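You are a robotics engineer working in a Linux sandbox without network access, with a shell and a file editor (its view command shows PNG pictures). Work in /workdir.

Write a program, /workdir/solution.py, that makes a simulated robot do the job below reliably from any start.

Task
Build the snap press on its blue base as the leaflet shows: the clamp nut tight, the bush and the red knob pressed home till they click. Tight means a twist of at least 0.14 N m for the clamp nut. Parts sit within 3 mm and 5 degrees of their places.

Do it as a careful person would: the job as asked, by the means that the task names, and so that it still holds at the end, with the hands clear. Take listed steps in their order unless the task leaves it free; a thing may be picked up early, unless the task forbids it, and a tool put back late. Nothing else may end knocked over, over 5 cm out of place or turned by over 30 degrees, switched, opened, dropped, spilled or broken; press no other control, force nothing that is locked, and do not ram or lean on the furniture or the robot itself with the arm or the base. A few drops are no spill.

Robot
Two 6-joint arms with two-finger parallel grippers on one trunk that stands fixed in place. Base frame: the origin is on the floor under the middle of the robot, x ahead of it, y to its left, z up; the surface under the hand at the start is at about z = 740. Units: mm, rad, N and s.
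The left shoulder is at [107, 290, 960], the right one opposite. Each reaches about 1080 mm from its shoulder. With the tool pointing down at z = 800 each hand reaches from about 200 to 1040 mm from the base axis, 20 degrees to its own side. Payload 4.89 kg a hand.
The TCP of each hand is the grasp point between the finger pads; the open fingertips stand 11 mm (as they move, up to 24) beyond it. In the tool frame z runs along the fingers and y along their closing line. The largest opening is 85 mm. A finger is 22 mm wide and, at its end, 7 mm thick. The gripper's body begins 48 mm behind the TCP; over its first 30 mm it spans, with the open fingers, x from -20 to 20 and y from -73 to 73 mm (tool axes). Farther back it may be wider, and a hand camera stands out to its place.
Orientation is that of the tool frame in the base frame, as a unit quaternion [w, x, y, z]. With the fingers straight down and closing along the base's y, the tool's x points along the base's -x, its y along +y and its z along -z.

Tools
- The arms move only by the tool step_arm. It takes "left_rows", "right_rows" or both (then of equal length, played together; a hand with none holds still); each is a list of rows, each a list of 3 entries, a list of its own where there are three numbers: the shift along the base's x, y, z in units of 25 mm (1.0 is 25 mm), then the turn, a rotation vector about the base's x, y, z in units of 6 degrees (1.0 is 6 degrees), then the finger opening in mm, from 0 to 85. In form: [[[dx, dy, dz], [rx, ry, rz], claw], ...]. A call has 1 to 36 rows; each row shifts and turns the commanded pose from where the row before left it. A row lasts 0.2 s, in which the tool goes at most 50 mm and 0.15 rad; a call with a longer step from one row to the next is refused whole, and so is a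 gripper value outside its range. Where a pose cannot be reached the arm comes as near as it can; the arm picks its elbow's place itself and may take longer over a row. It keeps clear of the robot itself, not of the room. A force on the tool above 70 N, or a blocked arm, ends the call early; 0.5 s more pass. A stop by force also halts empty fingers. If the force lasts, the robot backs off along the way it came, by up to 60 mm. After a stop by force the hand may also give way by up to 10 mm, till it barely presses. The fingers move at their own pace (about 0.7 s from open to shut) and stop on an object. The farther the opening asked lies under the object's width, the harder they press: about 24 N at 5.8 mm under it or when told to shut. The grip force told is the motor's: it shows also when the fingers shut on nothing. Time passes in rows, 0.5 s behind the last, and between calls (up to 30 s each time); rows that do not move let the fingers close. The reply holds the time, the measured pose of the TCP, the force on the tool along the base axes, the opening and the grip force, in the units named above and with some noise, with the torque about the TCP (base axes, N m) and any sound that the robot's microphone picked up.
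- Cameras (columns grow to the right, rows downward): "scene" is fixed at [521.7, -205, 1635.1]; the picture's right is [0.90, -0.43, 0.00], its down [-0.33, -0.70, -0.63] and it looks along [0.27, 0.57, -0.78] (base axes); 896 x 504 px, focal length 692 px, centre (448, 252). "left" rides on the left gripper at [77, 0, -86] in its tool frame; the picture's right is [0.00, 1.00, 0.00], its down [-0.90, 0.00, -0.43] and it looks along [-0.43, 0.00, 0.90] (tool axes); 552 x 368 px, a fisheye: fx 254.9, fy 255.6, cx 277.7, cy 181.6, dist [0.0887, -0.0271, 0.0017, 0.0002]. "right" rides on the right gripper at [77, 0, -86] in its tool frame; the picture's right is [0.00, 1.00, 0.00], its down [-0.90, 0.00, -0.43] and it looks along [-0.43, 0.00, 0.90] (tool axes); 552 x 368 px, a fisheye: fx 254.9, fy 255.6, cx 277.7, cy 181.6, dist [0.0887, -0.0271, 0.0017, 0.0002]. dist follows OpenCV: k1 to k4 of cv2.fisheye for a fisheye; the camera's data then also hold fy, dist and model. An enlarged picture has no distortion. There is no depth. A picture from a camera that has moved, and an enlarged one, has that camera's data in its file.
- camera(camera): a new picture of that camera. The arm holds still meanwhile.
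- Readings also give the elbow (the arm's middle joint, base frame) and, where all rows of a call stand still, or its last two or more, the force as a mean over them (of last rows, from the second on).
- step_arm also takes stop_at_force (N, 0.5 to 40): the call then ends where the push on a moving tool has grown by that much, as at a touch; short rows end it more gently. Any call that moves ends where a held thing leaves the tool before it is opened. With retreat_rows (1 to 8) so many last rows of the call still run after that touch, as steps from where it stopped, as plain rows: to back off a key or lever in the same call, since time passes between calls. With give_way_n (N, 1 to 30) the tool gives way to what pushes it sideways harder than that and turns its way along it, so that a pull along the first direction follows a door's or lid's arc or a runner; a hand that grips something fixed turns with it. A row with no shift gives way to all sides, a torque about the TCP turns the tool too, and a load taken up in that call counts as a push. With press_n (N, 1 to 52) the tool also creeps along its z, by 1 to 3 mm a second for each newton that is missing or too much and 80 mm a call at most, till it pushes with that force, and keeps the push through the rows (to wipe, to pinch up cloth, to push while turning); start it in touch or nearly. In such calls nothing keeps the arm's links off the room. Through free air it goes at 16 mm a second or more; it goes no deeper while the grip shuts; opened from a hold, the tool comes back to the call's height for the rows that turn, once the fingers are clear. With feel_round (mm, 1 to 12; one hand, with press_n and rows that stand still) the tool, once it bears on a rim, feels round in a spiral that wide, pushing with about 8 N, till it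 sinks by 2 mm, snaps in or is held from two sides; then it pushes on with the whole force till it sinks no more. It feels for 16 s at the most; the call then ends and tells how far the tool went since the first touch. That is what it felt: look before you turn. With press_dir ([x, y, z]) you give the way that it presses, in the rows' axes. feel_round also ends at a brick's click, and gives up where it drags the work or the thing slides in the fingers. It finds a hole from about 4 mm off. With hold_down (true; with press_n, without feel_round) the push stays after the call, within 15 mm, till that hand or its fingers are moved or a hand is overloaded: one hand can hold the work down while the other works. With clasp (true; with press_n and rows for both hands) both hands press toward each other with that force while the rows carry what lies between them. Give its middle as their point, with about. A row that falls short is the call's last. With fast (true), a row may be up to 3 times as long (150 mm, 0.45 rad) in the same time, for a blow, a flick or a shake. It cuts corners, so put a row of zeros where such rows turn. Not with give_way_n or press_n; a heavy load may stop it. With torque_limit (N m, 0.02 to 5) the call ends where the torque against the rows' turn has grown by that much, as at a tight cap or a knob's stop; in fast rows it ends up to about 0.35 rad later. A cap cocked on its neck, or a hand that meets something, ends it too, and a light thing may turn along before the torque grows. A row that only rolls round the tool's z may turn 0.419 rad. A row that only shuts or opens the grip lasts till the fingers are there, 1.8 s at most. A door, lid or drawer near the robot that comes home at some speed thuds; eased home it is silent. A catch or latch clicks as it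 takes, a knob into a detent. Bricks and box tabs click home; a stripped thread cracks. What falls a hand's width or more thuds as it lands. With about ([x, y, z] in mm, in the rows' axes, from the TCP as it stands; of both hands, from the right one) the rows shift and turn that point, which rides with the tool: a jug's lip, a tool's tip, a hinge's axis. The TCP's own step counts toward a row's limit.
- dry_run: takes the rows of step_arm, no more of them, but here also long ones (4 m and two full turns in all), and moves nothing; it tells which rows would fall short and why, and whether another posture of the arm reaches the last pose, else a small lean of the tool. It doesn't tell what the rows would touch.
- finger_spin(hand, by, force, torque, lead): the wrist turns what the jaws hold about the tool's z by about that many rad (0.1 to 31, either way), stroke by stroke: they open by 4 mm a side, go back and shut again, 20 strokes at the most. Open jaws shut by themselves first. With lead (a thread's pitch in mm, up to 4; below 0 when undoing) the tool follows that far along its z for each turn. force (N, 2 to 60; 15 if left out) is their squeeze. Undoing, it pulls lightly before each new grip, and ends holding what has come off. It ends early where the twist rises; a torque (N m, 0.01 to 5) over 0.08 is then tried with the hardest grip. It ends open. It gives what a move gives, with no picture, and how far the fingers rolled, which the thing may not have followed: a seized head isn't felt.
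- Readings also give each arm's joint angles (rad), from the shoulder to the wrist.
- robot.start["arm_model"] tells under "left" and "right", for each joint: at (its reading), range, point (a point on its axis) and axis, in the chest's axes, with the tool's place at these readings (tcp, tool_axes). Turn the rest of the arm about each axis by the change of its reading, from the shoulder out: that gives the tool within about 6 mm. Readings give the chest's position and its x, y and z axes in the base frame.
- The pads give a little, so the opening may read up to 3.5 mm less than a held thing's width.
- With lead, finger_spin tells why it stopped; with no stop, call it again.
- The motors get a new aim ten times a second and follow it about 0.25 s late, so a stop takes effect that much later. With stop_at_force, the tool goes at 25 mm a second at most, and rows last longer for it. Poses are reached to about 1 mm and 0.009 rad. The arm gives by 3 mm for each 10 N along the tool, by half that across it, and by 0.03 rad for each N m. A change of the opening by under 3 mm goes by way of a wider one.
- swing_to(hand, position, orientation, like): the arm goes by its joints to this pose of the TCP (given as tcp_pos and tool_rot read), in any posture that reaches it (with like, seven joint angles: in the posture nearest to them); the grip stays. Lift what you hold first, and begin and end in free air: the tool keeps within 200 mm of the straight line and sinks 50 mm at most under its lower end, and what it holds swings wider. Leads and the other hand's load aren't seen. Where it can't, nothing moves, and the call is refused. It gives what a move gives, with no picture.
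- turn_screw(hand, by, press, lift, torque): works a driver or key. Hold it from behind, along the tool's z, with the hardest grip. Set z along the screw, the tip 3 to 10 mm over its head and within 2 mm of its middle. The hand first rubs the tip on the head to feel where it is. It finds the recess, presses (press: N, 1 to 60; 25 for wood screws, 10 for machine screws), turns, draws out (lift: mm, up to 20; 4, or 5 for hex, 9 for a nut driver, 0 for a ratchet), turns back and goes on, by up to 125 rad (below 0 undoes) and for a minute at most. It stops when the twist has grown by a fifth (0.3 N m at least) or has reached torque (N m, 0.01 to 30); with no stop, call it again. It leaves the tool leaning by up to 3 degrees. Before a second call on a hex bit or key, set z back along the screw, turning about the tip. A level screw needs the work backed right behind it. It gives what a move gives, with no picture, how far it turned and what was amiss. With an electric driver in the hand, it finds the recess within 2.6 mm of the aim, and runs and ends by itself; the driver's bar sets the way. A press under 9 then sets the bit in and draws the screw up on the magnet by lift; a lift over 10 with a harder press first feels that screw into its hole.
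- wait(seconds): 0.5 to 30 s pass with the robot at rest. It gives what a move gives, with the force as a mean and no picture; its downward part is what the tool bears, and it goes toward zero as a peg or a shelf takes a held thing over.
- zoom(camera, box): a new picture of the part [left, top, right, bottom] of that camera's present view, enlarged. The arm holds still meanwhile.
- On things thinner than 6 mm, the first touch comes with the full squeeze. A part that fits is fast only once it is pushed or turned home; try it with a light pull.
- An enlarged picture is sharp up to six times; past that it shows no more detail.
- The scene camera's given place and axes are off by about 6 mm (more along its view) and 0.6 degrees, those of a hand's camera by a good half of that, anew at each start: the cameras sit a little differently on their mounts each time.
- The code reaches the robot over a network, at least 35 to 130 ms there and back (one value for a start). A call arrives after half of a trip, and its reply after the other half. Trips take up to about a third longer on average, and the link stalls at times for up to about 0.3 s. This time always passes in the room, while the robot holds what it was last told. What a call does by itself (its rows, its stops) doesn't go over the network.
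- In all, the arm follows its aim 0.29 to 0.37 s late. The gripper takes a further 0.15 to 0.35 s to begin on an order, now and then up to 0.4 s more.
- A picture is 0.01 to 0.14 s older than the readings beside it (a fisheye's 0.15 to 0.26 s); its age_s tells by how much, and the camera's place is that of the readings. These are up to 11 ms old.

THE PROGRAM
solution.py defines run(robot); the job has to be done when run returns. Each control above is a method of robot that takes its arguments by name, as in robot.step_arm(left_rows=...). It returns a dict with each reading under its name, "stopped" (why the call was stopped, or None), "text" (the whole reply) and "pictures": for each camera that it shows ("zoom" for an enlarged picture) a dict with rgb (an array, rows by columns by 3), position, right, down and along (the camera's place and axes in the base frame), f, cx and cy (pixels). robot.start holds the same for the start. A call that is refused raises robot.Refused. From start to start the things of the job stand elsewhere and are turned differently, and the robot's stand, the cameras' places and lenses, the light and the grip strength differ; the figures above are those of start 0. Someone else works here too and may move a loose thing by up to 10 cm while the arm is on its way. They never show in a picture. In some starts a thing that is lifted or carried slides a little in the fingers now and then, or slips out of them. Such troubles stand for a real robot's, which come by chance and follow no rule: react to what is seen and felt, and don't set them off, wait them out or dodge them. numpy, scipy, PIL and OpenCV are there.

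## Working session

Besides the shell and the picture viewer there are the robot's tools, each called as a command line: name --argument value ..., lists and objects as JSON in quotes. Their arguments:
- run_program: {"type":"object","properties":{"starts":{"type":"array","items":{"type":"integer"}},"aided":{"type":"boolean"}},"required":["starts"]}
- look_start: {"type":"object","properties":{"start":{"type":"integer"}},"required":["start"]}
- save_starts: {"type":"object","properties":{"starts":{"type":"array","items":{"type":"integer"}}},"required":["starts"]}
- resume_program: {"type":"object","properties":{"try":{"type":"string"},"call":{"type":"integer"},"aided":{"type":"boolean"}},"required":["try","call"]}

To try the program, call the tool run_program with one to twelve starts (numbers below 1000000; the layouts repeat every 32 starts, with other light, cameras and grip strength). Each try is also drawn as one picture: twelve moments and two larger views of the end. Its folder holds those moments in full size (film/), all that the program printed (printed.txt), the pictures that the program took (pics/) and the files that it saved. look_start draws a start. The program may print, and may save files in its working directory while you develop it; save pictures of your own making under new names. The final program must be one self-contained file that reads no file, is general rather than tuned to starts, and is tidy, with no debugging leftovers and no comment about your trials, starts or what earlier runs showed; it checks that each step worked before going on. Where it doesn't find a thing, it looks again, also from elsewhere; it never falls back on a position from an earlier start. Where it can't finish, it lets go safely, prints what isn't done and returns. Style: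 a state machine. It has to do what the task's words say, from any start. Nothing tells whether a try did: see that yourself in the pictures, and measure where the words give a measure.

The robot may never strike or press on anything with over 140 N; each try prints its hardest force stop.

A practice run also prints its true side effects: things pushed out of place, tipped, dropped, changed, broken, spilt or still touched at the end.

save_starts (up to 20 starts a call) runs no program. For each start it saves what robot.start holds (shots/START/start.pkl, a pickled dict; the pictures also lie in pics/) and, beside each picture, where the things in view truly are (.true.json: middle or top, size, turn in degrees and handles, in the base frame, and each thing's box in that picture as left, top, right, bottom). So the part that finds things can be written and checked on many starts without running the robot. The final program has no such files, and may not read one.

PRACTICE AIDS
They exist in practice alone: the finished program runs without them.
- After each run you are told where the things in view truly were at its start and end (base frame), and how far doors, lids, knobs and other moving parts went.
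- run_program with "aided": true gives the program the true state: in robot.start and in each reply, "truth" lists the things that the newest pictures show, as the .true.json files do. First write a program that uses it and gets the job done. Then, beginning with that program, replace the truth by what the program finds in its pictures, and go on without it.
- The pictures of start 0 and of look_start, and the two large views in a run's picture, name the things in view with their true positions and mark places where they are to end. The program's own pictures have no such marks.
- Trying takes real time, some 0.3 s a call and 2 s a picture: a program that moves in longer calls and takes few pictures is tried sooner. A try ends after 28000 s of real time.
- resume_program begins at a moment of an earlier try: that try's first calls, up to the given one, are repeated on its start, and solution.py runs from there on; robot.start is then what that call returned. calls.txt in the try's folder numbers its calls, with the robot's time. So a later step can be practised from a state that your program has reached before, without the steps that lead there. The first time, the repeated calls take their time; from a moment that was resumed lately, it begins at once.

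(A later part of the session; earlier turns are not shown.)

```bash
cd /workdir && ls && wc -l src/* && cat src/00_head.py src/10_shapes.py
```

```text
build.sh
dev
pics
runs
shots
solution.py
src
start0
tl.py
tr.py
   95 src/00_head.py
  127 src/10_shapes.py
  235 src/20_vision.py
  135 src/30_room.py
  165 src/40_arm.py
  394 src/50_eye.py
  110 src/60_plan.py
  407 src/90_job.py
 1668 total
"""Builds the snap press with the left hand, as the leaflet shows.

The hand camera is calibrated on the blue base, parts are found by fitting their outlines to
enlarged pictures, grasps and paths are checked against a model of the room, and a state
machine takes the leaflet's steps in order and checks each one. Units: mm, rad, N.
"""
import math
from dataclasses import dataclass, field

import cv2
import numpy as np
from scipy.ndimage import binary_fill_holes, map_coordinates
from scipy.optimize import least_squares
from scipy.spatial import cKDTree
from scipy.spatial.transform import Rotation
from scipy.stats import theilslopes

# --------------------------------------------------------------------------- geometry

X, Y, Z = np.eye(3)
DEG = math.pi / 180
DOWN = np.diag([-1.0, 1.0, -1.0])


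def rotation(vector):
    return Rotation.from_rotvec(vector).as_matrix()


def rotvec(matrix):
    return Rotation.from_matrix(matrix).as_rotvec()


def frame(place=(0, 0, 0), axes=np.eye(3)):
    """Homogeneous transforms; places and axes may be stacks."""
    place, axes = np.asarray(place, float), np.asarray(axes, float)
    out = np.zeros(np.broadcast_shapes(place.shape[:-1], axes.shape[:-2]) + (4, 4))
    out[..., :3, :3], out[..., :3, 3], out[..., 3, 3] = axes, place, 1
    return out


def spin(angle):
    return frame(axes=rotation(np.multiply.outer(angle, Z)))


def moved(pose, shift):
    return frame(pose[..., :3, 3] + shift, pose[..., :3, :3])


def inverse(pose):
    return np.linalg.inv(pose)


def apply(pose, points):
    return points @ np.swapaxes(pose[..., :3, :3], -1, -2) + pose[..., None, :3, 3]


def point(pose, local):
    return pose[..., :3, :3] @ np.asarray(local, float) + pose[..., :3, 3]


def length(vectors):
    return np.linalg.norm(vectors, axis=-1)


def unit(vectors):
    return vectors / np.maximum(length(vectors), 1e-9)[..., None]


def wrap(angle):
    return (angle + math.pi) % math.tau - math.pi


def angle_between(a, b):
    return np.arccos(np.clip(np.sum(a * b, -1), -1, 1))


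def heading(vector):
    return math.atan2(vector[1], vector[0])


def circle(count):
    return np.arange(count) * math.tau / count


def tool_axes(yaw, lean=(0, 0)):
    """A downward tool, turned by yaw, its tip then leant toward the given horizontal vector."""
    return rotation([lean[1], -lean[0], 0]) @ rotation(yaw * Z) @ DOWN


def yaw_and_lean(axes):
    along = axes[:, 2]
    lean = unit(along[:2]) * angle_between(along, -Z)
    return heading(rotation([-lean[1], lean[0], 0]) @ -axes[:, 0]), lean


# --------------------------------------------------------------------------- the kit


def loop(half, corner, height, at=(0, 0)):
    """A level rounded rectangle; a circle where its corner radius equals its half sizes."""
    angles = (np.arange(4)[:, None] + np.linspace(0, 1, 10)) * math.pi / 2
    sides = np.array([[1, 1], [-1, 1], [-1, -1], [1, -1]])[:, None]
    plan = sides * (np.array(half) - corner) + corner * np.stack([np.cos(angles), np.sin(angles)], -1)
    return np.column_stack([plan.reshape(-1, 2) + at, np.full(angles.size, height)])


def ring(radius, height, at=(0, 0)):
    return loop((radius, radius), radius, height, at)


@dataclass
class Piece:
    """A convex piece: a rounded rectangle drawn up through (inset, height) pairs.

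    Its top and bottom marks are the edges and prints on those faces.
    """
    half: tuple
    corner: float
    profile: list
    top: list = field(default_factory=list)
    bottom: list = field(default_factory=list)
    at: tuple = (0, 0)
    outlined: bool = True

    def __post_init__(self):
        self.points = np.vstack([loop(np.array(self.half) - inset, max(self.corner - inset, 0), h, self.at)
                                 for inset, h in self.profile])
        low, high = self.profile[0][1], self.profile[-1][1]
        self.middle = np.array([*self.at, (low + high) / 2])
        self.core = np.array([self.half[0] - self.corner, self.half[1] - self.corner, (high - low) / 2])

    def distance(self, points):
        """Signed distance of points, in the part's frame, from the piece's upright hull."""
        x, y, z = np.moveaxis(np.abs(points - self.middle) - self.core, -1, 0)
        flat = np.hypot(np.maximum(x, 0), np.maximum(y, 0)) + np.minimum(np.maximum(x, y), 0) - self.corner
        return np.hypot(np.maximum(flat, 0), np.maximum(z, 0)) + np.minimum(np.maximum(flat, z), 0)


def turned(profile, **more):
    """A round piece from (radius, height) pairs."""
    radius = max(r for r, _ in profile)
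    return Piece((radius, radius), radius, [(radius - r, h) for r, h in profile], **more)


@dataclass(eq=False)
class Shape:
    """A part in its own frame: the origin under its middle, z up as it is built in."""
    name: str
    colour: str
    pieces: list
    rests: tuple = (0,)       # tilts of its axis, in degrees, in which it lies still
    width: float = 0          # across the jaws
    band: tuple = (0, 0)      # heights between which the jaws take it
    is_round: bool = True
    reversible: bool = False  # the same either way up

    def __post_init__(self):
        self.points = np.vstack([piece.points for piece in self.pieces])
        self.height = self.points[:, 2].max()
        self.middle = np.array([0, 0, self.height / 2])
        self.reach = length(self.points - self.middle).max()

    def distance(self, points):
        return np.min([piece.distance(points) for piece in self.pieces], axis=0)

    def resting(self, xy, floor, yaw, tilt):
        """Its pose when it lies on a floor with its middle over xy."""
        axes = rotation(yaw * Z) @ rotation(tilt * DEG * Y)
        middle = axes @ self.middle
        return frame([xy[0] - middle[0], xy[1] - middle[1], floor - (self.points @ axes[2]).min()], axes)


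PLATE_TOP, COLUMN_TOP, STUD_TOP, PIN_TOP = 16.0, 85.5, 101.5, 23.2
COLUMN_AT, PIN_AT = (-45.0, 0.0), (40.0, 0.0)
SQUARE_AT, BORE_AT = (-42.5, 0.0), (42.5, 0.0)
FLANGE_FOOT, COLLAR_FOOT, COLLAR_TOP = 20.8, 77.5, 87.5
RAM_AT = (-25.0, 0.0, 4.0)

SCREWS = [ring(4.1, PLATE_TOP + 0.2, (x, y)) for x in (-68.1, 68.1) for y in (-30.05, 30.05)]
BASE = Shape("base", "blue", is_round=False, pieces=[
    Piece((80, 41.7), 4.5, [(4, 0), (1.2, 1.2), (0, 4), (0, 12), (1.2, 14.8), (4, PLATE_TOP)], top=SCREWS),
    turned([(4, PLATE_TOP), (4, PIN_TOP - 1), (3, PIN_TOP)], at=PIN_AT, top=[ring(3, PIN_TOP, PIN_AT)]),
    Piece((9, 9), 0, [(0, PLATE_TOP), (0, COLUMN_TOP - 1.6), (1.6, COLUMN_TOP)], at=COLUMN_AT,
          top=[loop((9, 9), 0, COLUMN_TOP - 1.6, COLUMN_AT)]),
    turned([(3.9, COLUMN_TOP), (3.9, STUD_TOP - 1), (2.9, STUD_TOP)], at=COLUMN_AT,
           top=[ring(2.9, STUD_TOP, COLUMN_AT)])])
DIE = Shape("lower die", "steel", rests=(0, 90, 180), width=20, band=(2, 14.4), pieces=[
    turned([(10, 0), (10, 14.4), (8.5, 16)], top=[ring(10, 14.4), ring(6.1, 16)],
           bottom=[ring(10, 0), ring(4.6, 0)])])
SPACER = Shape("column spacer", "black", rests=(0, 90), width=35, band=(22, 45), reversible=True, pieces=[
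    turned([(16.5, 0), (17.5, 1), (17.5, 45), (16.5, 46)], top=[ring(17.5, 45), ring(13.2, 44.9)],
           bottom=[ring(17.5, 1), ring(13.2, 1.1)])])
HEAD_EDGES = [((61.3, 19), 19, (0, 0)), ((9.3, 9.3), 0, SQUARE_AT), ((9.1, 9.1), 9.1, BORE_AT)]
HEAD = Shape("press head", "blue", rests=(0, 180), width=38, band=(4, 26), is_round=False, pieces=[
    Piece((61.3, 19), 19, [(0, 0), (0, 26)],
          top=[loop(half, corner, 26, at) for half, corner, at in HEAD_EDGES + [((20, 9.1), 0, (0, 0))]],
          bottom=[loop(half, corner, 0, at) for half, corner, at in HEAD_EDGES])])
NUT = Shape("clamp nut", "steel", rests=(0, 90, 180), width=34, band=(5.5, 15.5), pieces=[
    turned([(10, 0), (10, 5.5)], bottom=[ring(10, 0), ring(4.6, 0)]),
    turned([(16.5, 5.5), (16.5, 15.3), (15.8, 16)], top=[ring(15.8, 16), ring(4.6, 16)],
           bottom=[ring(16.2, 5.5)])])
BUSH = Shape("guide bush", "gold", rests=(0, 74, 180), width=28, band=(FLANGE_FOOT, 28.5), pieces=[
    turned([(7.5, 0), (8.8, 1.4), (8.8, FLANGE_FOOT)], bottom=[ring(7.5, 0), ring(6.3, 0.4)]),
    turned([(14, FLANGE_FOOT), (14, 28.4), (13.4, 29)], top=[ring(13.7, 28.7), ring(6.8, 29)],
           bottom=[ring(14, FLANGE_FOOT)])])
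SPRING = Shape("return spring", "gold", rests=(0, 90), width=22, band=(12, 30), reversible=True, pieces=[
    turned([(9.4, 0), (10.4, 1), (10.4, 29), (9.4, 30)], top=[ring(8.5, 29.2), ring(10.4, 29.2)],
           bottom=[ring(8.5, 0.8), ring(10.4, 0.8)])])
RAM = Shape("press ram", "steel", rests=(85.5,), width=24, band=(COLLAR_FOOT, COLLAR_TOP), pieces=[
    turned([(4.9, 0), (5.9, 1), (5.9, COLLAR_FOOT)]),
    turned([(12, COLLAR_FOOT), (12, COLLAR_TOP - 0.7), (11.3, COLLAR_TOP)],
           top=[ring(11.8, COLLAR_TOP - 0.4)], bottom=[ring(12, COLLAR_FOOT)]),
    turned([(3.9, COLLAR_TOP), (3.9, 101), (3, 102)], top=[ring(3, 102)])])
DOME = [(22 * math.cos(a) ** 0.9, 19.5 + 9.5 * math.sin(a)) for a in np.linspace(0, 1.5, 10)]
KNOB = Shape("palm knob", "red", rests=(0, 47, 90, 180), width=44, band=(12, 20), pieces=[
    turned([(11, 0), (11, 11.5)], bottom=[ring(11, 0), ring(4.5, 0)]),
    turned([(21, 11.5), (22, 12.5), *DOME])])
BLOCK = Shape("ram block", "wood", is_round=False, pieces=[
    Piece((50, 30), 1, [(0, 0), (0, 3.6)]),
    Piece((50, 22), 0, [(0, 3.6), (0, 33.8)], top=[loop((50, 22), 0, 33.8), ring(9.6, 33.8, (25, 0))])])
```

```bash
cd /workdir && cat src/60_plan.py
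```

```text
# --------------------------------------------------------------------------- choosing grips

PLAY = 14.0  # how much wider than a part the fingers open
MOST_LEAN = 62 * DEG
HEAD_GRIPS = {-16.0: 0.0, 8.0: 1.0, -38.0: 1.0, 34.0: 2.5}  # places along the head, and their costs
CANTS = np.array([0, 5, -5, 10, -10, 16, -16]) * DEG       # how far the fingers may tip the head as they shut


def grips(shape):
    """Tool poses in a part's frame whose pads close on its band, with their costs."""
    tip, (_, links) = fingertip(shape.width), hand_balls(shape.width)
    band = np.linspace(*shape.band, 15)[:, None] * Z
    choices = [(pitch, depth, side, 0, 0.06 * abs(side)) for pitch in np.arange(-170, 181, 10) * DEG
               for depth in (-3, 0.8, 2, 3.2, 4.5, 6, 8, 11) for side in (0, -3.5, 3.5, -6, 6, -8.5, 8.5)]
    if not shape.is_round:
        choices = [(*choice[:3], *place) for choice in choices if not choice[2] for place in HEAD_GRIPS.items()]
    pitch, depth, side, along, costs = np.array(choices).T
    tools = frame(band.mean(0), rotation(pitch[:, None] * Y) @ DOWN) @ frame(-np.outer(side, X) - np.outer(tip - depth, Z))
    on_pad = apply(inverse(tools), band)
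    touching = ((np.abs(on_pad[..., 0]) < 10.3) & (on_pad[..., 2] < tip - 0.3)).mean(1)
    tools = moved(tools, np.outer(along, X))
    free = (shape.distance(apply(tools, links[:, :3])) - links[:, 3]).min(1) > 1
    usable = free & (touching * np.ptp(shape.band) > 4.3)
    return tools[usable], (costs + 4 * (1 - touching) + np.exp(-depth / 4))[usable]


def alike(shape, pose):
    """The poses in which a part, or its grip, is the same as in the given one."""
    if shape.is_round and abs(pose[2, 2]) < 0.98:
        pose = pose @ spin(heading(pose[2, :2]))
    poses = pose @ spin(circle(24 if shape.is_round else 1))
    if shape.reversible and pose[2, 2] < 0.5:
        poses = np.concatenate([poses, poses @ frame(2 * shape.middle, rotation(math.pi * Y))])
    return poses


def stance_costs(room, shape, tools, headroom, most_lean=MOST_LEAN):
    """The cost of taking or leaving a part with each of these tool poses; infinite where it cannot be done."""
    flat = tools.reshape(-1, 4, 4)
    lean = angle_between(flat[:, :3, 2], -Z)
    shut, ajar = (np.vstack(hand_balls(opening)) for opening in (shape.width, shape.width + PLAY))
    checks = [(shut, 0), (ajar, 0), (ajar, 20), (ajar, headroom)]
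    left = np.flatnonzero(lean < most_lean + 0.01)
    for balls, height in checks[:2] + checks[3:]:
        left = left[room.allows(moved(flat[left], height * Z), balls, spare=5)]
    gaps, clutter = np.min([room.tool_gaps(moved(flat[left], height * Z), balls, room.without(shape))
                            for balls, height in checks[:3]], 0)
    costs = np.full(len(flat), math.inf)
    costs[left] = np.where(gaps > 0, (lean[left] / (30 * DEG)) ** 2 + 1.5 * np.exp(-gaps.clip(0) / 5)
                           + 5 * np.exp(-clutter.clip(-3) / 3) + 0.1 * arm_posture(flat[left])[1] ** 2, math.inf)
    return costs.reshape(tools.shape[:-2])


@dataclass
class Move:
    """A part taken with one tool pose and brought to a goal: its seat, or a spot on the table."""
    shape: Shape
    tool: np.ndarray
    in_hand: np.ndarray
    goal: np.ndarray
    to_seat: bool


class Planner:
    """Chooses how to take one part from where it lies or, once it is held, where to leave it."""

    def __init__(self, room, shape, arm):
        self.room, self.shape = room, shape
        if arm.held:
            self.pose, self.grips = arm.part, inverse(arm.in_hand)[None]
            self.tools, self.costs = arm.command[None, None], np.zeros((1, 1))
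            return
        self.pose, (self.grips, costs) = room.things[shape], grips(shape)
        poses = alike(shape, self.pose)
        if not shape.is_round:
            self.grips = np.concatenate([self.grips, self.grips @ spin(math.pi)])
            costs = np.tile(costs, 2) + 25 * np.abs(CANTS)[:, None]
            poses = np.array([nudged(self.pose, point(self.pose, shape.middle),
                                     np.r_[abs(cant) * shape.width / 2 * Z, cant * self.pose[:3, 0]]) for cant in CANTS])
        self.tools = poses[:, None] @ self.grips
        likeness = np.sum(self.tools[..., :3, :3] * arm.command[:3, :3], (-1, -2))
        turning = np.arccos(np.clip((likeness - 1) / 2, -1, 1))
        self.costs = stance_costs(room, shape, self.tools, 45) + costs + 0.25 * np.sqrt(turning)

    def to(self, goals, headroom, most_lean, to_seat):
        costs = self.costs[:1] if to_seat and not self.shape.is_round else self.costs
        usable = np.flatnonzero(np.isfinite(costs.min(0)))
        leaving = stance_costs(self.room, self.shape, goals[:, None] @ self.grips[usable], headroom, most_lean)
        totals = costs[:, usable].min(0) + 1.3 * leaving.min(0)
        if not np.isfinite(totals).any():
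            return None
        k = np.argmin(totals)
        tool = self.tools[np.argmin(costs[:, usable[k]]), usable[k]]
        return Move(self.shape, tool, inverse(self.grips[usable[k]]), goals[np.argmin(leaving[:, k])], to_seat)

    def to_table(self):
        """A move to a free spot, on which the part ends as nearly upright as can be."""
        shape, room = self.shape, self.room
        spots = room.free_spots(shape, self.pose[:3, 3])[:9:4]
        for tilt in shape.rests:
            for spot in spots:
                poses = np.array([shape.resting(spot, room.table, yaw, tilt) for yaw in circle(12)])
                if shape.is_round and tilt:
                    poses = np.concatenate([poses, poses @ spin(math.pi)])
                move = self.to(poses, 30, MOST_LEAN, False)
                if move:
                    return move
        return None
```

```bash
cd /workdir && cat src/90_job.py
```

```text
# --------------------------------------------------------------------------- the job

NUT_PITCH, NUT_SNUG, NUT_TIGHT = 1.25, 0.2, 0.3  # mm, N m, N m
PUSHES = (5, 6, 8, 11, 16, 24)
PECKS = [(0, 0)] * 4 + [(r * math.cos(a), r * math.sin(a)) for r in (0.9, 1.7) for a in circle(5) * 2 + r]
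TRIES_EACH_STEP = 12
SURVEY = [(-150, -140), (70, -140), (70, 150), (-150, 140)]
WIDER_SURVEY = [(0, 0), (-120, 0), (110, 0), (0, 200), (0, -200), (-300, 150), (-300, -100), (-100, -330), (120, -330)]


@dataclass
class Step:
    """One of the leaflet's steps. Heights are those of the part over its seat."""
    shape: Shape
    onto: Shape
    seat: tuple       # in the frame of what it goes onto
    clear: float      # the height from which it is let down
    caught: float     # the height under which it is guided, and may be let go
    lean: float       # degrees that the tool may lean
    pecks: int = 0    # light tries before the hand feels round for the way in
    clicks: int = 0   # snap fits that hold once the step is done


HEAD_FOOT = PLATE_TOP + SPACER.height
STEPS = [
    Step(DIE, BASE, (*PIN_AT, PLATE_TOP), clear=PIN_TOP - PLATE_TOP, caught=3, lean=50, pecks=1),
    Step(SPACER, BASE, (*COLUMN_AT, PLATE_TOP), clear=STUD_TOP - PLATE_TOP, caught=30, lean=50, pecks=1),
    Step(HEAD, BASE, (COLUMN_AT[0] - SQUARE_AT[0], 0, HEAD_FOOT), clear=STUD_TOP - HEAD_FOOT, caught=4, lean=40),
    Step(NUT, BASE, (*COLUMN_AT, HEAD_FOOT + HEAD.height), clear=13.5, caught=9.8, lean=40, pecks=1),
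    Step(BUSH, HEAD, (*BORE_AT, HEAD.height - FLANGE_FOOT), clear=FLANGE_FOOT, caught=12, lean=30, pecks=2, clicks=1),
    Step(SPRING, BUSH, (0, 0, BUSH.height), clear=0, caught=2.5, lean=50, pecks=len(PECKS), clicks=1),
    Step(RAM, BUSH, (0, 0, BUSH.height + SPRING.height - COLLAR_FOOT), clear=COLLAR_FOOT, caught=25, lean=60,
         pecks=3, clicks=1),
    Step(KNOB, RAM, (0, 0, COLLAR_TOP), clear=RAM.height - COLLAR_TOP, caught=9, lean=40, pecks=len(PECKS), clicks=2)]


class GiveUp(Exception):
    """The job cannot be finished."""


class Job:
    """The state machine: each state is a method that returns the next one."""

    def __init__(self, robot):
        self.robot = robot
        self.room = Room()
        self.arm = Arm(robot, self.room)
        self.eye = Eye(robot, self.arm, self.room)
        self.mapped = False
        self.done = 0          # steps finished
        self.tries = 0         # setbacks and detours since the job last got further than before
        self.furthest = 0
        self.wanted = None     # the part to be moved next
        self.last_seen = None
        self.move = None
        self.on_press = False  # the step's part was left over its seat and is still to be checked
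        self.nut_tight = False

    @property
    def step(self):
        return STEPS[self.done]

    def seat(self, step):
        things = self.room.things
        return frame(point(things[step.onto], step.seat), things[BASE if step.onto is BASE else HEAD][:3, :3])

    def run(self):
        state = self.park_right_arm
        while state:
            trace("==", state.__name__, self.wanted)
            try:
                state = state()
            except (Setback, self.robot.Refused) as trouble:
                print(f"setback: {trouble}")
                trace("SETBACK", trouble)
                self.tries += 1
                gave_up = state in (self.give_up, self.withdraw)
                state = (self.withdraw if state == self.give_up else None) if gave_up else self.recover
                if self.tries > TRIES_EACH_STEP and not gave_up:
                    state = self.give_up
            except GiveUp as trouble:
                print(f"giving up: {trouble}")
                state = self.give_up
        for step in STEPS[self.done:]:
            print(f"not done: the {step.shape.name}")
        if self.done == len(STEPS):
            print("the press is built")

    # ---- getting to know the room

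    def park_right_arm(self):
        shift = (np.array([400, -300, 1120]) - self.arm.reply["right_tcp_pos"]) / 25 / 14
        self.arm.note(self.robot.step_arm(right_rows=[[list(shift), [0, 0, 0], WIDE]] * 14))
        return self.map_room

    def map_room(self):
        self.eye.overviews = []
        aside = 45 * ((self.tries + 1) % 3 - 1)
        for ahead in (450, 680 + aside):
            self.arm.go(frame([ahead, 290 - abs(aside), 1090], tool_axes(aside * DEG / 3)), still=2)
            self.eye.overviews.append(self.eye.wide())
        self.eye.map_bounds()
        self.eye.find_base()
        self.eye.calibrate()
        return self.survey

    def survey(self):
        for offset in SURVEY:
            if self.eye.look_at(self.room.things[BASE][:3, 3] + (*offset, 0), 290, yaw=0):
                self.eye.overviews.append(self.eye.scan())
        self.eye.map_bounds()
        trace(self.room.front, self.room.walls[0][0][0], self.room.walls[1][0][0], self.room.walls[1][1][0], self.room.things[BASE])
        self.mapped, self.tries = True, 0
        return self.choose

    # ---- fetching a part

    def choose(self):
        """Takes up the step's part, unless another one lies in its way on the base."""
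        if self.done == len(STEPS):
            return self.withdraw
        if self.tries > TRIES_EACH_STEP:
            raise GiveUp(f"the {self.step.shape.name} took too many tries")
        base, in_the_way = inverse(self.room.things[BASE]), []
        for shape, pose in self.room.things.items():
            x, y, z = point(base @ pose, shape.middle)
            if shape not in (*self.room.fixed, self.step.shape, BLOCK) and abs(x) < 85 and abs(y) < 45:
                in_the_way += [shape] * bool(HEAD not in self.room.fixed or z > HEAD_FOOT)
        self.wanted = (in_the_way + [self.step.shape])[0]
        return self.approach if self.wanted in self.room.things else self.search

    def search(self):
        middle = self.room.things[BASE][:3, 3]
        places = [middle + (*offset, 0) for offset in SURVEY + WIDER_SURVEY]
        if self.last_seen is not None:
            last = np.array([*self.last_seen[:2], self.room.table])
            places = [last] + sorted(places, key=lambda place: length(place - last))
        if self.wanted is RAM and BLOCK in self.room.things:
            places.insert(0, point(self.room.things[BLOCK], (*RAM_AT[:2], 40)))
        for yaw in (0, -1.6, 1.6):
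            for place in places:
                if self.eye.look_at(place, 290, yaw):
                    self.eye.scan()
                if self.wanted in self.room.things:
                    return self.choose
        raise GiveUp(f"the {self.wanted.name} is nowhere to be seen")

    def plan(self):
        shape, step = self.wanted, self.step
        planner, move = Planner(self.room, shape, self.arm), None
        if shape is step.shape:
            move = planner.to(alike(shape, self.seat(step)), step.clear + 12, step.lean * DEG, True)
        move = move or planner.to_table()
        if move: trace("plan", move.shape, "pick", move.tool, "goal", move.goal, move.to_seat, "place", move.goal @ inverse(move.in_hand))
        return move

    def approach(self):
        """Goes over the part and looks again from there, till the view bears the plan out."""
        arm, eye, shape = self.arm, self.eye, self.wanted
        arm.opening = WIDE
        self.move = self.plan()
        for _ in range(4):
            self.last_seen = point(self.room.things[shape], shape.middle)
            hovers = self.move and moved(self.move.tool, np.outer([45, 60, 80, 105, 135], Z))
            if not (self.move and eye.visit(hovers)) and not eye.look_at(self.last_seen, 200):
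                raise Setback(f"the {shape.name} cannot be reached")
            if not eye.confirm(shape):
                eye.forget(shape)
            eye.scan()
            if shape not in self.room.things:
                self.tries += 1
                return self.choose
            self.move = self.plan()
            if self.move is None:
                raise Setback(f"there is no room to grip the {shape.name}")
            turn = length(rotvec(self.move.tool[:3, :3] @ arm.command[:3, :3].T))
            if turn < 0.3 and length((self.move.tool - arm.command)[:2, 3]) < 15:
                return self.pick
        raise Setback(f"the {shape.name} is not where it seemed")

    def pick(self):
        arm, move, shape = self.arm, self.move, self.wanted
        arm.opening = shape.width + PLAY
        over = arm.command[2, 3] - move.tool[2, 3]
        arm.go(moved(move.tool, over * Z))
        arm.settle(moved(move.tool, max(over - 10, 35) * Z), counted=(1, 1, 0))
        if arm.lower_to(move.tool[2, 3], force=4, pace=4) and arm.pose[2, 3] > move.tool[2, 3] + 2:
            raise Setback(f"something is in the way of the fingers at the {shape.name}")
        arm.settle(move.tool)
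        arm.set_fingers(0)
        if not arm.holds(shape):
            raise Setback(f"the fingers missed the {shape.name}")
        aside = point(inverse(arm.pose), move.tool[:3, 3]) * (1, 0, 1)
        arm.held, arm.in_hand = shape, moved(move.in_hand, aside)
        del self.room.things[shape]
        arm.lift_clear()
        return self.fit if move.to_seat else self.set_down

    # ---- bringing it to its place

    def tool_for(self, goal):
        """The tool pose that brings the held part to a goal; a round part need not turn about its axis."""
        part = self.arm.part
        if self.arm.held.is_round:
            swing = np.cross(part[:3, 2], goal[:3, 2])
            goal = frame(goal[:3, 3], rotation(unit(swing) * angle_between(part[:3, 2], goal[:3, 2])) @ part[:3, :3])
        return goal @ inverse(self.arm.in_hand)

    def release(self):
        arm, shape = self.arm, self.arm.held
        self.room.things[shape] = arm.part
        self.last_seen = point(arm.part, shape.middle)
        arm.let_go(shape.width + PLAY)
        arm.rise(45)

    def set_down(self):
        arm, goal, shape = self.arm, self.move.goal, self.arm.held
        arm.travel(moved(goal, 25 * Z) @ inverse(arm.in_hand), still=1)
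        self.eye.check_hold()
        tool = self.tool_for(goal)
        if not self.room.allows(tool, np.vstack(hand_balls(shape.width))):
            tool = moved(arm.command, -25 * Z)
        arm.go(moved(tool, 12 * Z))
        arm.lower_to(tool[2, 3] - 4, pace=1.5)
        self.release()
        self.room.things[shape] = goal
        self.tries += 1
        return self.choose

    def fit(self):
        """Lines the part up over its seat and lets it down; where it catches, tries round about."""
        arm, step, goal = self.arm, self.step, self.move.goal
        up, mouth = goal[:3, 2], (*SQUARE_AT, 0) if step.shape is HEAD else (0, 0, 0)
        arm.travel(moved(goal, (step.clear + 12) * up) @ inverse(arm.in_hand), still=1)
        self.on_press = True
        trim, start = np.zeros(3), step.clear + 5  # trim offsets the joints' friction on the way down
        for attempt, peck in enumerate(PECKS[:step.pecks + 4]):
            self.eye.check_hold()
            tool, at = moved(self.tool_for(goal), (*peck, 0)), point(arm.in_hand, mouth)
            ends = moved(tool, np.outer([0, step.clear + 12], up))
            if not self.room.allows(ends, hand_balls(step.shape.width)[1]).all():
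                raise Setback(f"the {step.shape.name} has swung too far in the fingers")
            for height in (start,) if attempt else (start + 3, start):
                arm.go(moved(tool, height * up + trim), still=1)
                if not attempt:
                    trim -= 0.8 * np.cross(up, np.cross(point(arm.pose, at) - point(tool, at), up))
            arm.go(moved(tool, (start - 1.5) * up + trim))
            arm.probe(-(start + 1.5) * up, force=5, pace=2)
            miss = np.cross(up, np.cross(point(arm.pose, at) - point(tool, at), up))
            trim -= 0.8 * miss
            trace("lowered", self.height(), miss)
            if self.height() > step.caught and attempt >= step.pecks:
                arm.feel_down(8, 3 + attempt - step.pecks)
                trace("felt", self.height(), point(arm.part, mouth) - point(goal, mouth))
            if self.height() <= step.caught and (step.clear or length(miss) < 0.7 or attempt > 2):
                self.release()
                return self.check
            start = max(self.height(), 0) + 6
            arm.go(moved(arm.command, 8 * up), still=1)
        raise Setback(f"the {step.shape.name} does not go in")

    def height(self):
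        return self.arm.part[2, 3] - self.move.goal[2, 3]

    # ---- making it fast, and checking it

    def examine(self, step, heights=(0,)):
        """Measures a step's part on the press; gives its height over its seat, or None if it is not in line."""
        seat = self.seat(step)
        self.arm.opening = WIDE
        rating, pose = self.eye.measure(step.shape, seat, heights)
        if rating < RECOGNISED:
            self.eye.forget(step.shape)
            return None
        self.room.things[step.shape] = pose
        *aside, height = point(inverse(seat), pose[:3, 3])
        in_line = length(np.array(aside)) < 2.6 and angle_between(pose[:3, 2], seat[:3, 2]) < 4.5 * DEG
        return height if in_line else None

    def check(self):
        step = self.step
        height = self.examine(step, np.arange(-18 * (step.shape is RAM), step.caught + 3, 1.5))
        if height is not None and height < step.caught + 3:
            if step.shape is NUT and not (self.nut_tight and height < 2.5):
                return self.tighten
            if self.arm.clicks < step.clicks:
                return self.press_home
            if abs(height) < 3.3:
                return self.accept
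        self.on_press = False
        raise Setback(f"the {step.shape.name} is not on its seat")

    def accept(self):
        self.room.fixed.add(self.step.shape)
        if self.step.shape is NUT:
            rating, pose = self.eye.measure(HEAD, self.room.things[HEAD])
            if rating > RECOGNISED:
                self.room.things[HEAD] = pose
        self.done, self.last_seen, self.on_press = self.done + 1, None, False
        if self.done > self.furthest:
            self.furthest, self.tries = self.done, 0
        return self.choose

    def stand_over(self, place, opening):
        """Brings the upright tool's fingertips to a place over the press."""
        arm = self.arm
        arm.opening = opening
        tools = np.array([frame(place + fingertip(opening) * Z, tool_axes(yaw)) for yaw in (0, 1, -1, 2, -2)])
        tool = tools[np.argmax(self.room.allows(tools, hand_balls(opening)[1], spare=5))]
        arm.travel(tool)
        arm.settle(tool, counted=(1, 1, 0))
        return tool

    def spin_nut(self, by, torque):
        """Turns the nut on; tells whether the twist rose to the torque."""
        self.arm.note(self.robot.finger_spin(hand="left", by=by, force=15, torque=torque, lead=NUT_PITCH))
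        self.arm.command = self.arm.pose
        return "rose to the torque" in self.arm.reply["text"]

    def tighten(self):
        arm, self.nut_tight = self.arm, False
        foot = np.array([*self.seat(self.step)[:2, 3], self.room.things[NUT][2, 3]])
        tool = self.stand_over(foot + (NUT.height + 14) * Z, NUT.width + PLAY)
        grip = frame(foot + (3.5 + fingertip(NUT.width)) * Z, tool[:3, :3])
        if arm.lower_to(grip[2, 3], force=4, pace=3):
            raise Setback("the fingers do not get round the clamp nut")
        arm.settle(grip)
        if not any(self.spin_nut(16, NUT_SNUG) for _ in range(3)):
            raise Setback("the clamp nut does not tighten")
        self.spin_nut(1.5, NUT_TIGHT)
        self.nut_tight, self.tries = True, self.tries + 1
        arm.rise(45)
        return self.check

    def press_home(self):
        """Pushes on the topmost part, gently at first, till all snap fits under it have clicked."""
        arm, step = self.arm, self.step
        top = point(self.room.things[step.shape], step.shape.height * Z)
        tool = self.stand_over(top + 12 * Z, 0)
        for force in PUSHES:
            arm.probe(-(step.caught + 25) * Z, force=force, pace=1.5)
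            arm.go(tool)
            if arm.clicks >= step.clicks:
                return self.check
        raise Setback(f"the {step.shape.name} does not click home")

    # ---- when something has gone wrong

    def free_hand(self):
        """Opens an empty hand and lifts it; a part that it has lost is to be looked for below."""
        arm = self.arm
        if arm.held:
            self.last_seen = point(arm.part, arm.held.middle)
        arm.let_go(min(max(arm.gap, arm.opening) + PLAY / 2, WIDE))
        arm.rise(45)

    def put_aside(self):
        """Plans where the held part can be set down; tells whether there is such a place."""
        arm = self.arm
        self.on_press = False
        arm.lift_clear()
        self.eye.check_hold()
        self.move = Planner(self.room, arm.held, arm).to_table()
        return self.move is not None

    def recover(self):
        arm = self.arm
        if not self.mapped:
            return self.map_room
        if arm.held and arm.holds(arm.held):
            if not self.put_aside():
                raise GiveUp(f"there is no place for the {arm.held.name}")
            return self.set_down
        self.free_hand()
        return self.check if self.on_press else self.review

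    def review(self):
        """Takes back the last step if its part has been knocked off its seat."""
        if self.done and STEPS[self.done - 1].shape in (DIE, SPRING, RAM):
            last = STEPS[self.done - 1]
            height = self.examine(last)
            if height is None or abs(height) > 3.3:
                self.room.fixed.discard(last.shape)
                self.done -= 1
                return self.review
        return self.choose

    def give_up(self):
        """Leaves whatever is held on the table."""
        arm = self.arm
        if arm.held and arm.holds(arm.held) and self.put_aside():
            self.set_down()
        return self.withdraw

    def withdraw(self):
        arm = self.arm
        if arm.held and arm.holds(arm.held):
            arm.lower_to(self.room.table)
        self.free_hand()
        arm.opening = WIDE
        if self.mapped:
            arm.travel(frame([self.room.things[BASE][0, 3] - 180, 280, 1060], tool_axes(0)))
        return None


def run(robot):
    Job(robot).run()
```

```bash
cd /workdir && cat src/30_room.py src/40_arm.py
```

```text
# --------------------------------------------------------------------------- the arm's body and the room

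AXIS_AT, SHOULDER_HEIGHT = np.array([60.0, 420.0]), 960.0
UPPER_ARM, FOREARM, SIDE_STEP, WRIST_LINK, TOOL_LENGTH = 425.0, 392.0, 134.0, 100.0, 242.0
ROLL_LIMIT = 2.9
CAMERA_AT = np.array([77.0, 0.0, -86.0])
WIDE = 85.0
ARM_RADII = np.array([42, 44, 56, 56, 50, 62, 52, 52, 75.0])
ARM_MARGIN, HAND_MARGIN = 11.0, 4.0  # from walls
LOOSE_MARGIN, FIXED_MARGIN = 2.5, 0.5
CLUTTER_RADIUS, CLUTTER_HEIGHT = 7.0, 40.0


def fingertip(opening):
    """How far the fingertips stand beyond the TCP."""
    return 24 - 57.15 + math.sqrt(57.15 ** 2 - (opening / 2 - 5.5) ** 2)


def hand_balls(opening):
    """The gripper as balls (x, y, z, radius) in the tool frame: those of the fingers, and the rest."""
    side, tip, share = opening / 2, fingertip(opening), (opening - 20) / 65
    inner, outer = np.array([side + 8, tip - 44]), np.array([side + 27, tip - 50])
    knuckle, root = np.array([59 + 4 * share, -72 - 20 * share]), np.array([13, -77])
    finger = [(x, side + 3.5, tip - back, 3.5) for x in (-7.5, 0, 7.5) for back in (3.5, 10, 16, 22, 28, 34)]
    finger += [(x, side + y, tip - 1, 1) for x in (-9.5, 9.5) for y in (1, 6)]
    finger += [(x, side + 9, tip - back, 4.5) for x in (-3, 3) for back in (11, 19, 27, 35)]
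    links = [(x, *at, 8) for x in (-12, 0, 12) for at in np.linspace(inner, root, 4)]
    links += [(x, *at, 9) for x in (-6, 6) for at in np.linspace(inner, outer, 3)[1:]]
    links += [(x, *at, 9) for x in (-6, 6) for at in np.linspace(outer, knuckle, 4)[1:]]
    links += [(0, 14, -69, 21), (0, 28, -84, 21), (0, 48, -88, 15), (-42, 8, -98, 21)]
    body = [(0, 0, -112, 41), (82, 0, -100, 24), (55, 0, -118, 17), (-42, 0, -118, 22)]
    mirror = np.array([1, -1, 1, 1])
    return np.vstack([finger, finger * mirror]), np.vstack([links, links * mirror, body])


def arm_posture(tools, spare=0):
    """For tool poses: the centres of the arm's balls, the last joint's angle, and what is in reach."""
    along = tools[..., :3, 2]
    wrist = tools[..., :3, 3] - TOOL_LENGTH * along
    plan = wrist[..., :2] - AXIS_AT
    turn = np.arctan2(plan[..., 1], plan[..., 0]) + np.arcsin(np.minimum(SIDE_STEP / length(plan), 1))
    ahead = np.stack([np.cos(turn), np.sin(turn), 0 * turn], -1)
    across = np.cross(Z, ahead)
    link = unit(np.cross(along, across))
    bend = wrist - WRIST_LINK * link
    end = bend + SIDE_STEP * across
    shoulder = np.array([*AXIS_AT, SHOULDER_HEIGHT])
    span = length(end - shoulder)
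    lift = np.arccos(np.clip((span ** 2 + UPPER_ARM ** 2 - FOREARM ** 2) / (2 * span * UPPER_ARM), -1, 1))
    line = unit(end - shoulder)
    elbow = shoulder + UPPER_ARM * (np.cos(lift)[..., None] * line + np.sin(lift)[..., None] * np.cross(line, across))
    roll = np.arctan2(np.sum(np.cross(link, tools[..., :3, 0]) * along, -1), -np.sum(link * tools[..., :3, 0], -1))
    reachable = ((span < UPPER_ARM + FOREARM - 12 - spare) & (span > 200) & (np.sum((end - shoulder) * ahead, -1) > 110)
                 & (np.abs(roll) < ROLL_LIMIT - spare / 30) & (np.abs(np.sum(along * across, -1)) < 0.9))
    balls = [wrist + 95 * along, wrist + 50 * along, wrist, bend, (bend + end) / 2, end,
             (2 * end + elbow) / 3, (end + 2 * elbow) / 3, elbow]
    return np.stack(balls, -2), roll, reachable


class Room:
    """What is known of the table, its bounds and the things on it."""

    def __init__(self):
        self.table = 740.0
        self.front = self.right = -math.inf
        self.walls = []     # convex bodies, each a list of faces: (point, outward normal)
        self.things = {}    # shape: pose
        self.fixed = {BASE}
        self.clutter = np.zeros((0, 2))

    def wall_distance(self, points):
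        distances = [np.max([(points - at) @ normal for at, normal in faces], 0) for faces in self.walls]
        return np.min(distances + [np.full(points.shape[:-1], 1e3)], 0)

    def on_table(self, points, margin):
        return ((self.wall_distance(points) > margin) & (points[..., 0] > self.front + margin)
                & (points[..., 1] > self.right))

    def gaps(self, centres, radii, things):
        """For each set of balls, its least gap to the given things, less their margins."""
        gaps = np.full(centres.shape[:-1], 60.0)
        radii = np.broadcast_to(radii, gaps.shape)
        for shape, pose in things.items():
            near = length(centres - point(pose, shape.middle)) - radii < shape.reach + 30
            found = shape.distance(apply(inverse(pose), centres[near])) - radii[near]
            gaps[near] = np.minimum(gaps[near], found - (FIXED_MARGIN if shape in self.fixed else LOOSE_MARGIN))
        return gaps.min(-1)

    def clutter_gaps(self, centres, radii):
        gaps = np.full(centres.shape[:-1], 60.0)
        radii = np.broadcast_to(radii, gaps.shape)
        over = centres[..., 2] - self.table - CLUTTER_HEIGHT
        low = over - radii < 20
        if len(self.clutter) and low.any():
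            aside = cKDTree(self.clutter).query(centres[low][:, :2])[0] - CLUTTER_RADIUS
            gaps[low] = np.hypot(np.maximum(aside, 0), np.maximum(over[low], 0)) - radii[low]
        return gaps.min(-1)

    def without(self, shape):
        return {other: pose for other, pose in self.things.items() if other is not shape}

    def allows(self, tools, balls, spare=0):
        """Which tool poses are in reach with the arm and the hand clear of the table and the walls."""
        arm, _, allowed = arm_posture(tools, spare)
        for centres, radii, floor, margin in ((arm, ARM_RADII, 15, ARM_MARGIN + spare),
                                              (apply(tools, balls[:, :3]), balls[:, 3], 1.2, HAND_MARGIN + spare / 2)):
            allowed &= (self.wall_distance(centres) - radii).min(-1) > margin
            allowed &= (centres[..., 2] - radii).min(-1) > self.table + floor
        return allowed

    def tool_gaps(self, tools, balls, things):
        """The gaps of the hand and the arm to things and to clutter."""
        centres = np.concatenate([apply(tools, balls[:, :3]), arm_posture(tools)[0]], -2)
        radii = np.concatenate([balls[:, 3], ARM_RADII + 8])
        return self.gaps(centres, radii, things), self.clutter_gaps(centres, radii)

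    def floors(self):
        """Heights on which a loose part may lie, each with the thing that makes it, if any."""
        floors = [(self.table, None), (self.table + PLATE_TOP, BASE)]
        floors += [(self.things[shape][2, 3] + shape.height, shape) for shape in (HEAD, BLOCK) if shape in self.things]
        return [(height, shape) for height, shape in floors if shape is None or shape in self.things]

    def free_spots(self, shape, near):
        """Places on the table where a part can be set down and gripped again, the best first."""
        steps = np.arange(-240, 241, 20.0)
        spots = self.things[BASE][:3, 3] + np.stack(np.meshgrid(steps, steps, [15.0]), -1).reshape(-1, 3)
        upright = frame(spots, tool_axes(0))
        spots = spots[self.on_table(spots, 90) & self.allows(moved(upright, 25 * Y), hand_balls(WIDE)[1])]
        radius = np.array([shape.reach + 20])
        room = np.minimum(self.gaps(spots[:, None], radius, self.without(shape)),
                          self.clutter_gaps(spots[:, None], radius))
        worth = np.minimum(room, 28) - 0.04 * length(spots - near)
        return [spots[k, :2] for k in np.argsort(-worth) if room[k] > -8]


# --------------------------------------------------------------------------- moving

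ROW_SHIFT, ROW_TURN = 28.0, 0.12
TOUCH = 3.0


class Setback(Exception):
    """A move or a check did not go as planned."""


def glide(poses, roll_turns=0):
    """Even rows through tool poses; lean and yaw are blended apart, so that the yaw can go the long way."""
    marks = np.array([[*pose[:3, 3], yaw, *lean] for pose in poses for yaw, lean in [yaw_and_lean(pose[:3, :3])]])
    marks[:, 3] = np.unwrap(marks[:, 3])
    marks[len(marks) // 2:, 3] += math.tau * roll_turns
    rows = []
    for start, end in zip(marks, marks[1:]):
        change = end - start
        count = math.ceil(max(length(change[:3]) / ROW_SHIFT, (abs(change[3]) + length(change[4:])) / ROW_TURN, 1e-3))
        rows += [frame(mark[:3], tool_axes(mark[3], mark[4:])) for mark in np.linspace(start, end, count + 1)[1:]]
    return np.array(rows)


class Arm:
    """The left arm. Rows are relative to the commanded pose, so that pose is tracked here."""

    def __init__(self, robot, room):
        self.robot, self.room = robot, room
        self.reply = robot.start
        self.command = self.pose
        self.opening = WIDE
        self.held = None
        self.in_hand = None  # the held part's pose in the tool frame
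        self.clicks = 0      # snap fits heard to take, less those heard to let go

    @property
    def pose(self):
        w, *vector = self.reply["left_tool_rot"]
        return frame(self.reply["left_tcp_pos"], Rotation.from_quat([*vector, w]).as_matrix())

    @property
    def gap(self):
        return self.reply["left_finger_gap"]

    @property
    def part(self):
        return self.pose @ self.in_hand

    def holds(self, shape):
        return shape.width - 4 < self.gap < shape.width + 2

    def note(self, reply):
        self.reply = reply
        heard = " ".join(line for line in reply["text"].split("\n") if line.startswith("heard"))
        self.clicks = max(self.clicks + heard.count("snap") + heard.count("click") - heard.count("pop"), 0)

    def play(self, poses, still=0, **options):
        """Runs one row for each pose; tells whether a touch ended them."""
        poses = [*poses, *[poses[-1]] * still]
        for first in range(0, len(poses), 36):
            start, batch = self.command, poses[first:first + 36]
            rows = [[list((b[:3, 3] - a[:3, 3]) / 25), list(rotvec(b[:3, :3] @ a[:3, :3].T) / (6 * DEG)), self.opening]
                    for a, b in zip([start, *batch], batch)]
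            self.note(self.robot.step_arm(left_rows=rows, **options))
            stopped = self.reply["stopped"] or ""
            touched = "stop_at_force" in options and "as was asked" in stopped
            if touched:
                way = unit(batch[-1][:3, 3] - start[:3, 3])
                self.command = moved(start, way * ((self.pose[:3, 3] - start[:3, 3]) @ way))
            elif stopped or "press_n" in options or "out of reach" in self.reply["text"]:
                self.command = self.pose
            else:
                self.command = batch[-1]
            if self.held and not self.holds(self.held):
                raise Setback(f"the {self.held.name} left the fingers")
            if touched:
                return True
            if stopped and "press_n" not in options:
                raise Setback(stopped)
        return False

    def go(self, pose, still=0):
        self.play(glide([self.command, pose]), still)

    def rise(self, by):
        """Goes straight up, as far of the way as the arm reaches."""
        tries = moved(self.command, np.linspace(by, 0, 6)[:, None] * Z)
        self.go(tries[np.argmax(arm_posture(tries)[2])])

    def settle(self, pose, at=(0, 0, 0), counted=(1, 1, 1)):
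        """Goes to a pose and takes out the error that the joints' friction leaves at a point of the tool."""
        self.go(pose, still=1)
        for _ in range(4):
            error = (point(pose, at) - point(self.pose, at)) * counted
            if length(error) < 0.45:
                break
            self.go(moved(self.command, 0.6 * error))

    def probe(self, shift, force=TOUCH, pace=5.0):
        """Moves along a straight line till something pushes back; tells whether it did."""
        shares = np.linspace(0, 1, math.ceil(length(shift) / pace) + 1)[1:]
        return self.play(moved(self.command, shares[:, None] * shift), stop_at_force=force)

    def lower_to(self, height, force=TOUCH, pace=5.0):
        return self.probe(min(height - self.pose[2, 3], -0.1) * Z, force, pace)

    def feel_down(self, force, width):
        self.play([self.command], still=1, press_n=force, feel_round=width, press_dir=[0, 0, -1])

    def set_fingers(self, opening):
        self.opening = opening
        self.play([self.command])

    def let_go(self, opening):
        self.held = None
        self.set_fingers(opening)

    def load(self):
        """Points that fill the held part, in the tool frame."""
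        low, high = self.held.points.min(0), self.held.points.max(0)
        grid = np.stack(np.meshgrid(*[np.linspace(a, b, int((b - a) / 8) + 2) for a, b in zip(low, high)]), -1)
        grid = grid.reshape(-1, 3)
        return apply(self.in_hand, grid[self.held.distance(grid) < 3])

    def lift_clear(self, up=Z):
        """Lifts the held part till it is out of whatever it stands in or on."""
        heights = np.arange(0, 110, 2.0)
        swept = apply(moved(self.pose, np.outer(heights, up)), self.load())
        caught = self.room.gaps(swept, 0, self.room.without(self.held)) < 1
        if self.probe(max(heights[caught].max(initial=0) + 10, 30) * up, force=14):
            raise Setback(f"the {self.held.name} is caught on something")

    def route(self, goal):
        """The lowest arched way to a pose that keeps clear of the room, or None."""
        room, start = self.room, self.command
        hand = np.vstack(hand_balls(self.held.width if self.held else self.opening))
        balls = np.vstack([hand, np.pad(self.load(), ((0, 0), (0, 1)))]) if self.held else hand
        things = room.without(self.held)
        ends = np.minimum(*room.tool_gaps(np.array([start, goal]), balls, things))
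        low, high = sorted((start[2, 3], goal[2, 3]))
        heights = [high + lift for lift in (0, 25, 55, 90, 140, 200)]
        arches = [(start[2, 3], goal[2, 3], 0), ((low + high) / 2, high, 0), *[(h, h, 0) for h in heights]]
        arches += [(h, h, back) for back in (50, 120) for h in heights[1::2]]
        for first, second, back in arches:
            tops = [moved(end, max(h - end[2, 3], 0) * Z - back * unit(X + Y))
                    for end, h in ((start, first), (goal, second))]
            for turns in (0, 1, -1):
                rows = glide([start, *tops, goal], turns)
                if np.abs(np.diff(arm_posture(np.array([start, *rows]))[1])).max() > 1:
                    continue
                tried = np.concatenate([rows, frame((rows[1:, :3, 3] + rows[:-1, :3, 3]) / 2, rows[1:, :3, :3])])
                away = np.array([length(tried[:, :3, 3] - end[:3, 3]) for end in (start, goal)])
                needed = np.minimum((ends[:, None] - 1 + 0.15 * away).min(0), 14)
                allowed = room.allows(tried, hand) | (away[0] < 30)
                if allowed.all() and (np.minimum(*room.tool_gaps(tried, balls, things)) >= needed).all():
                    return rows
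        return None

    def travel(self, goal, still=0):
        rows = self.route(goal)
        if rows is None:
            raise Setback("there is no clear way for the arm")
        self.play(rows, still)
```

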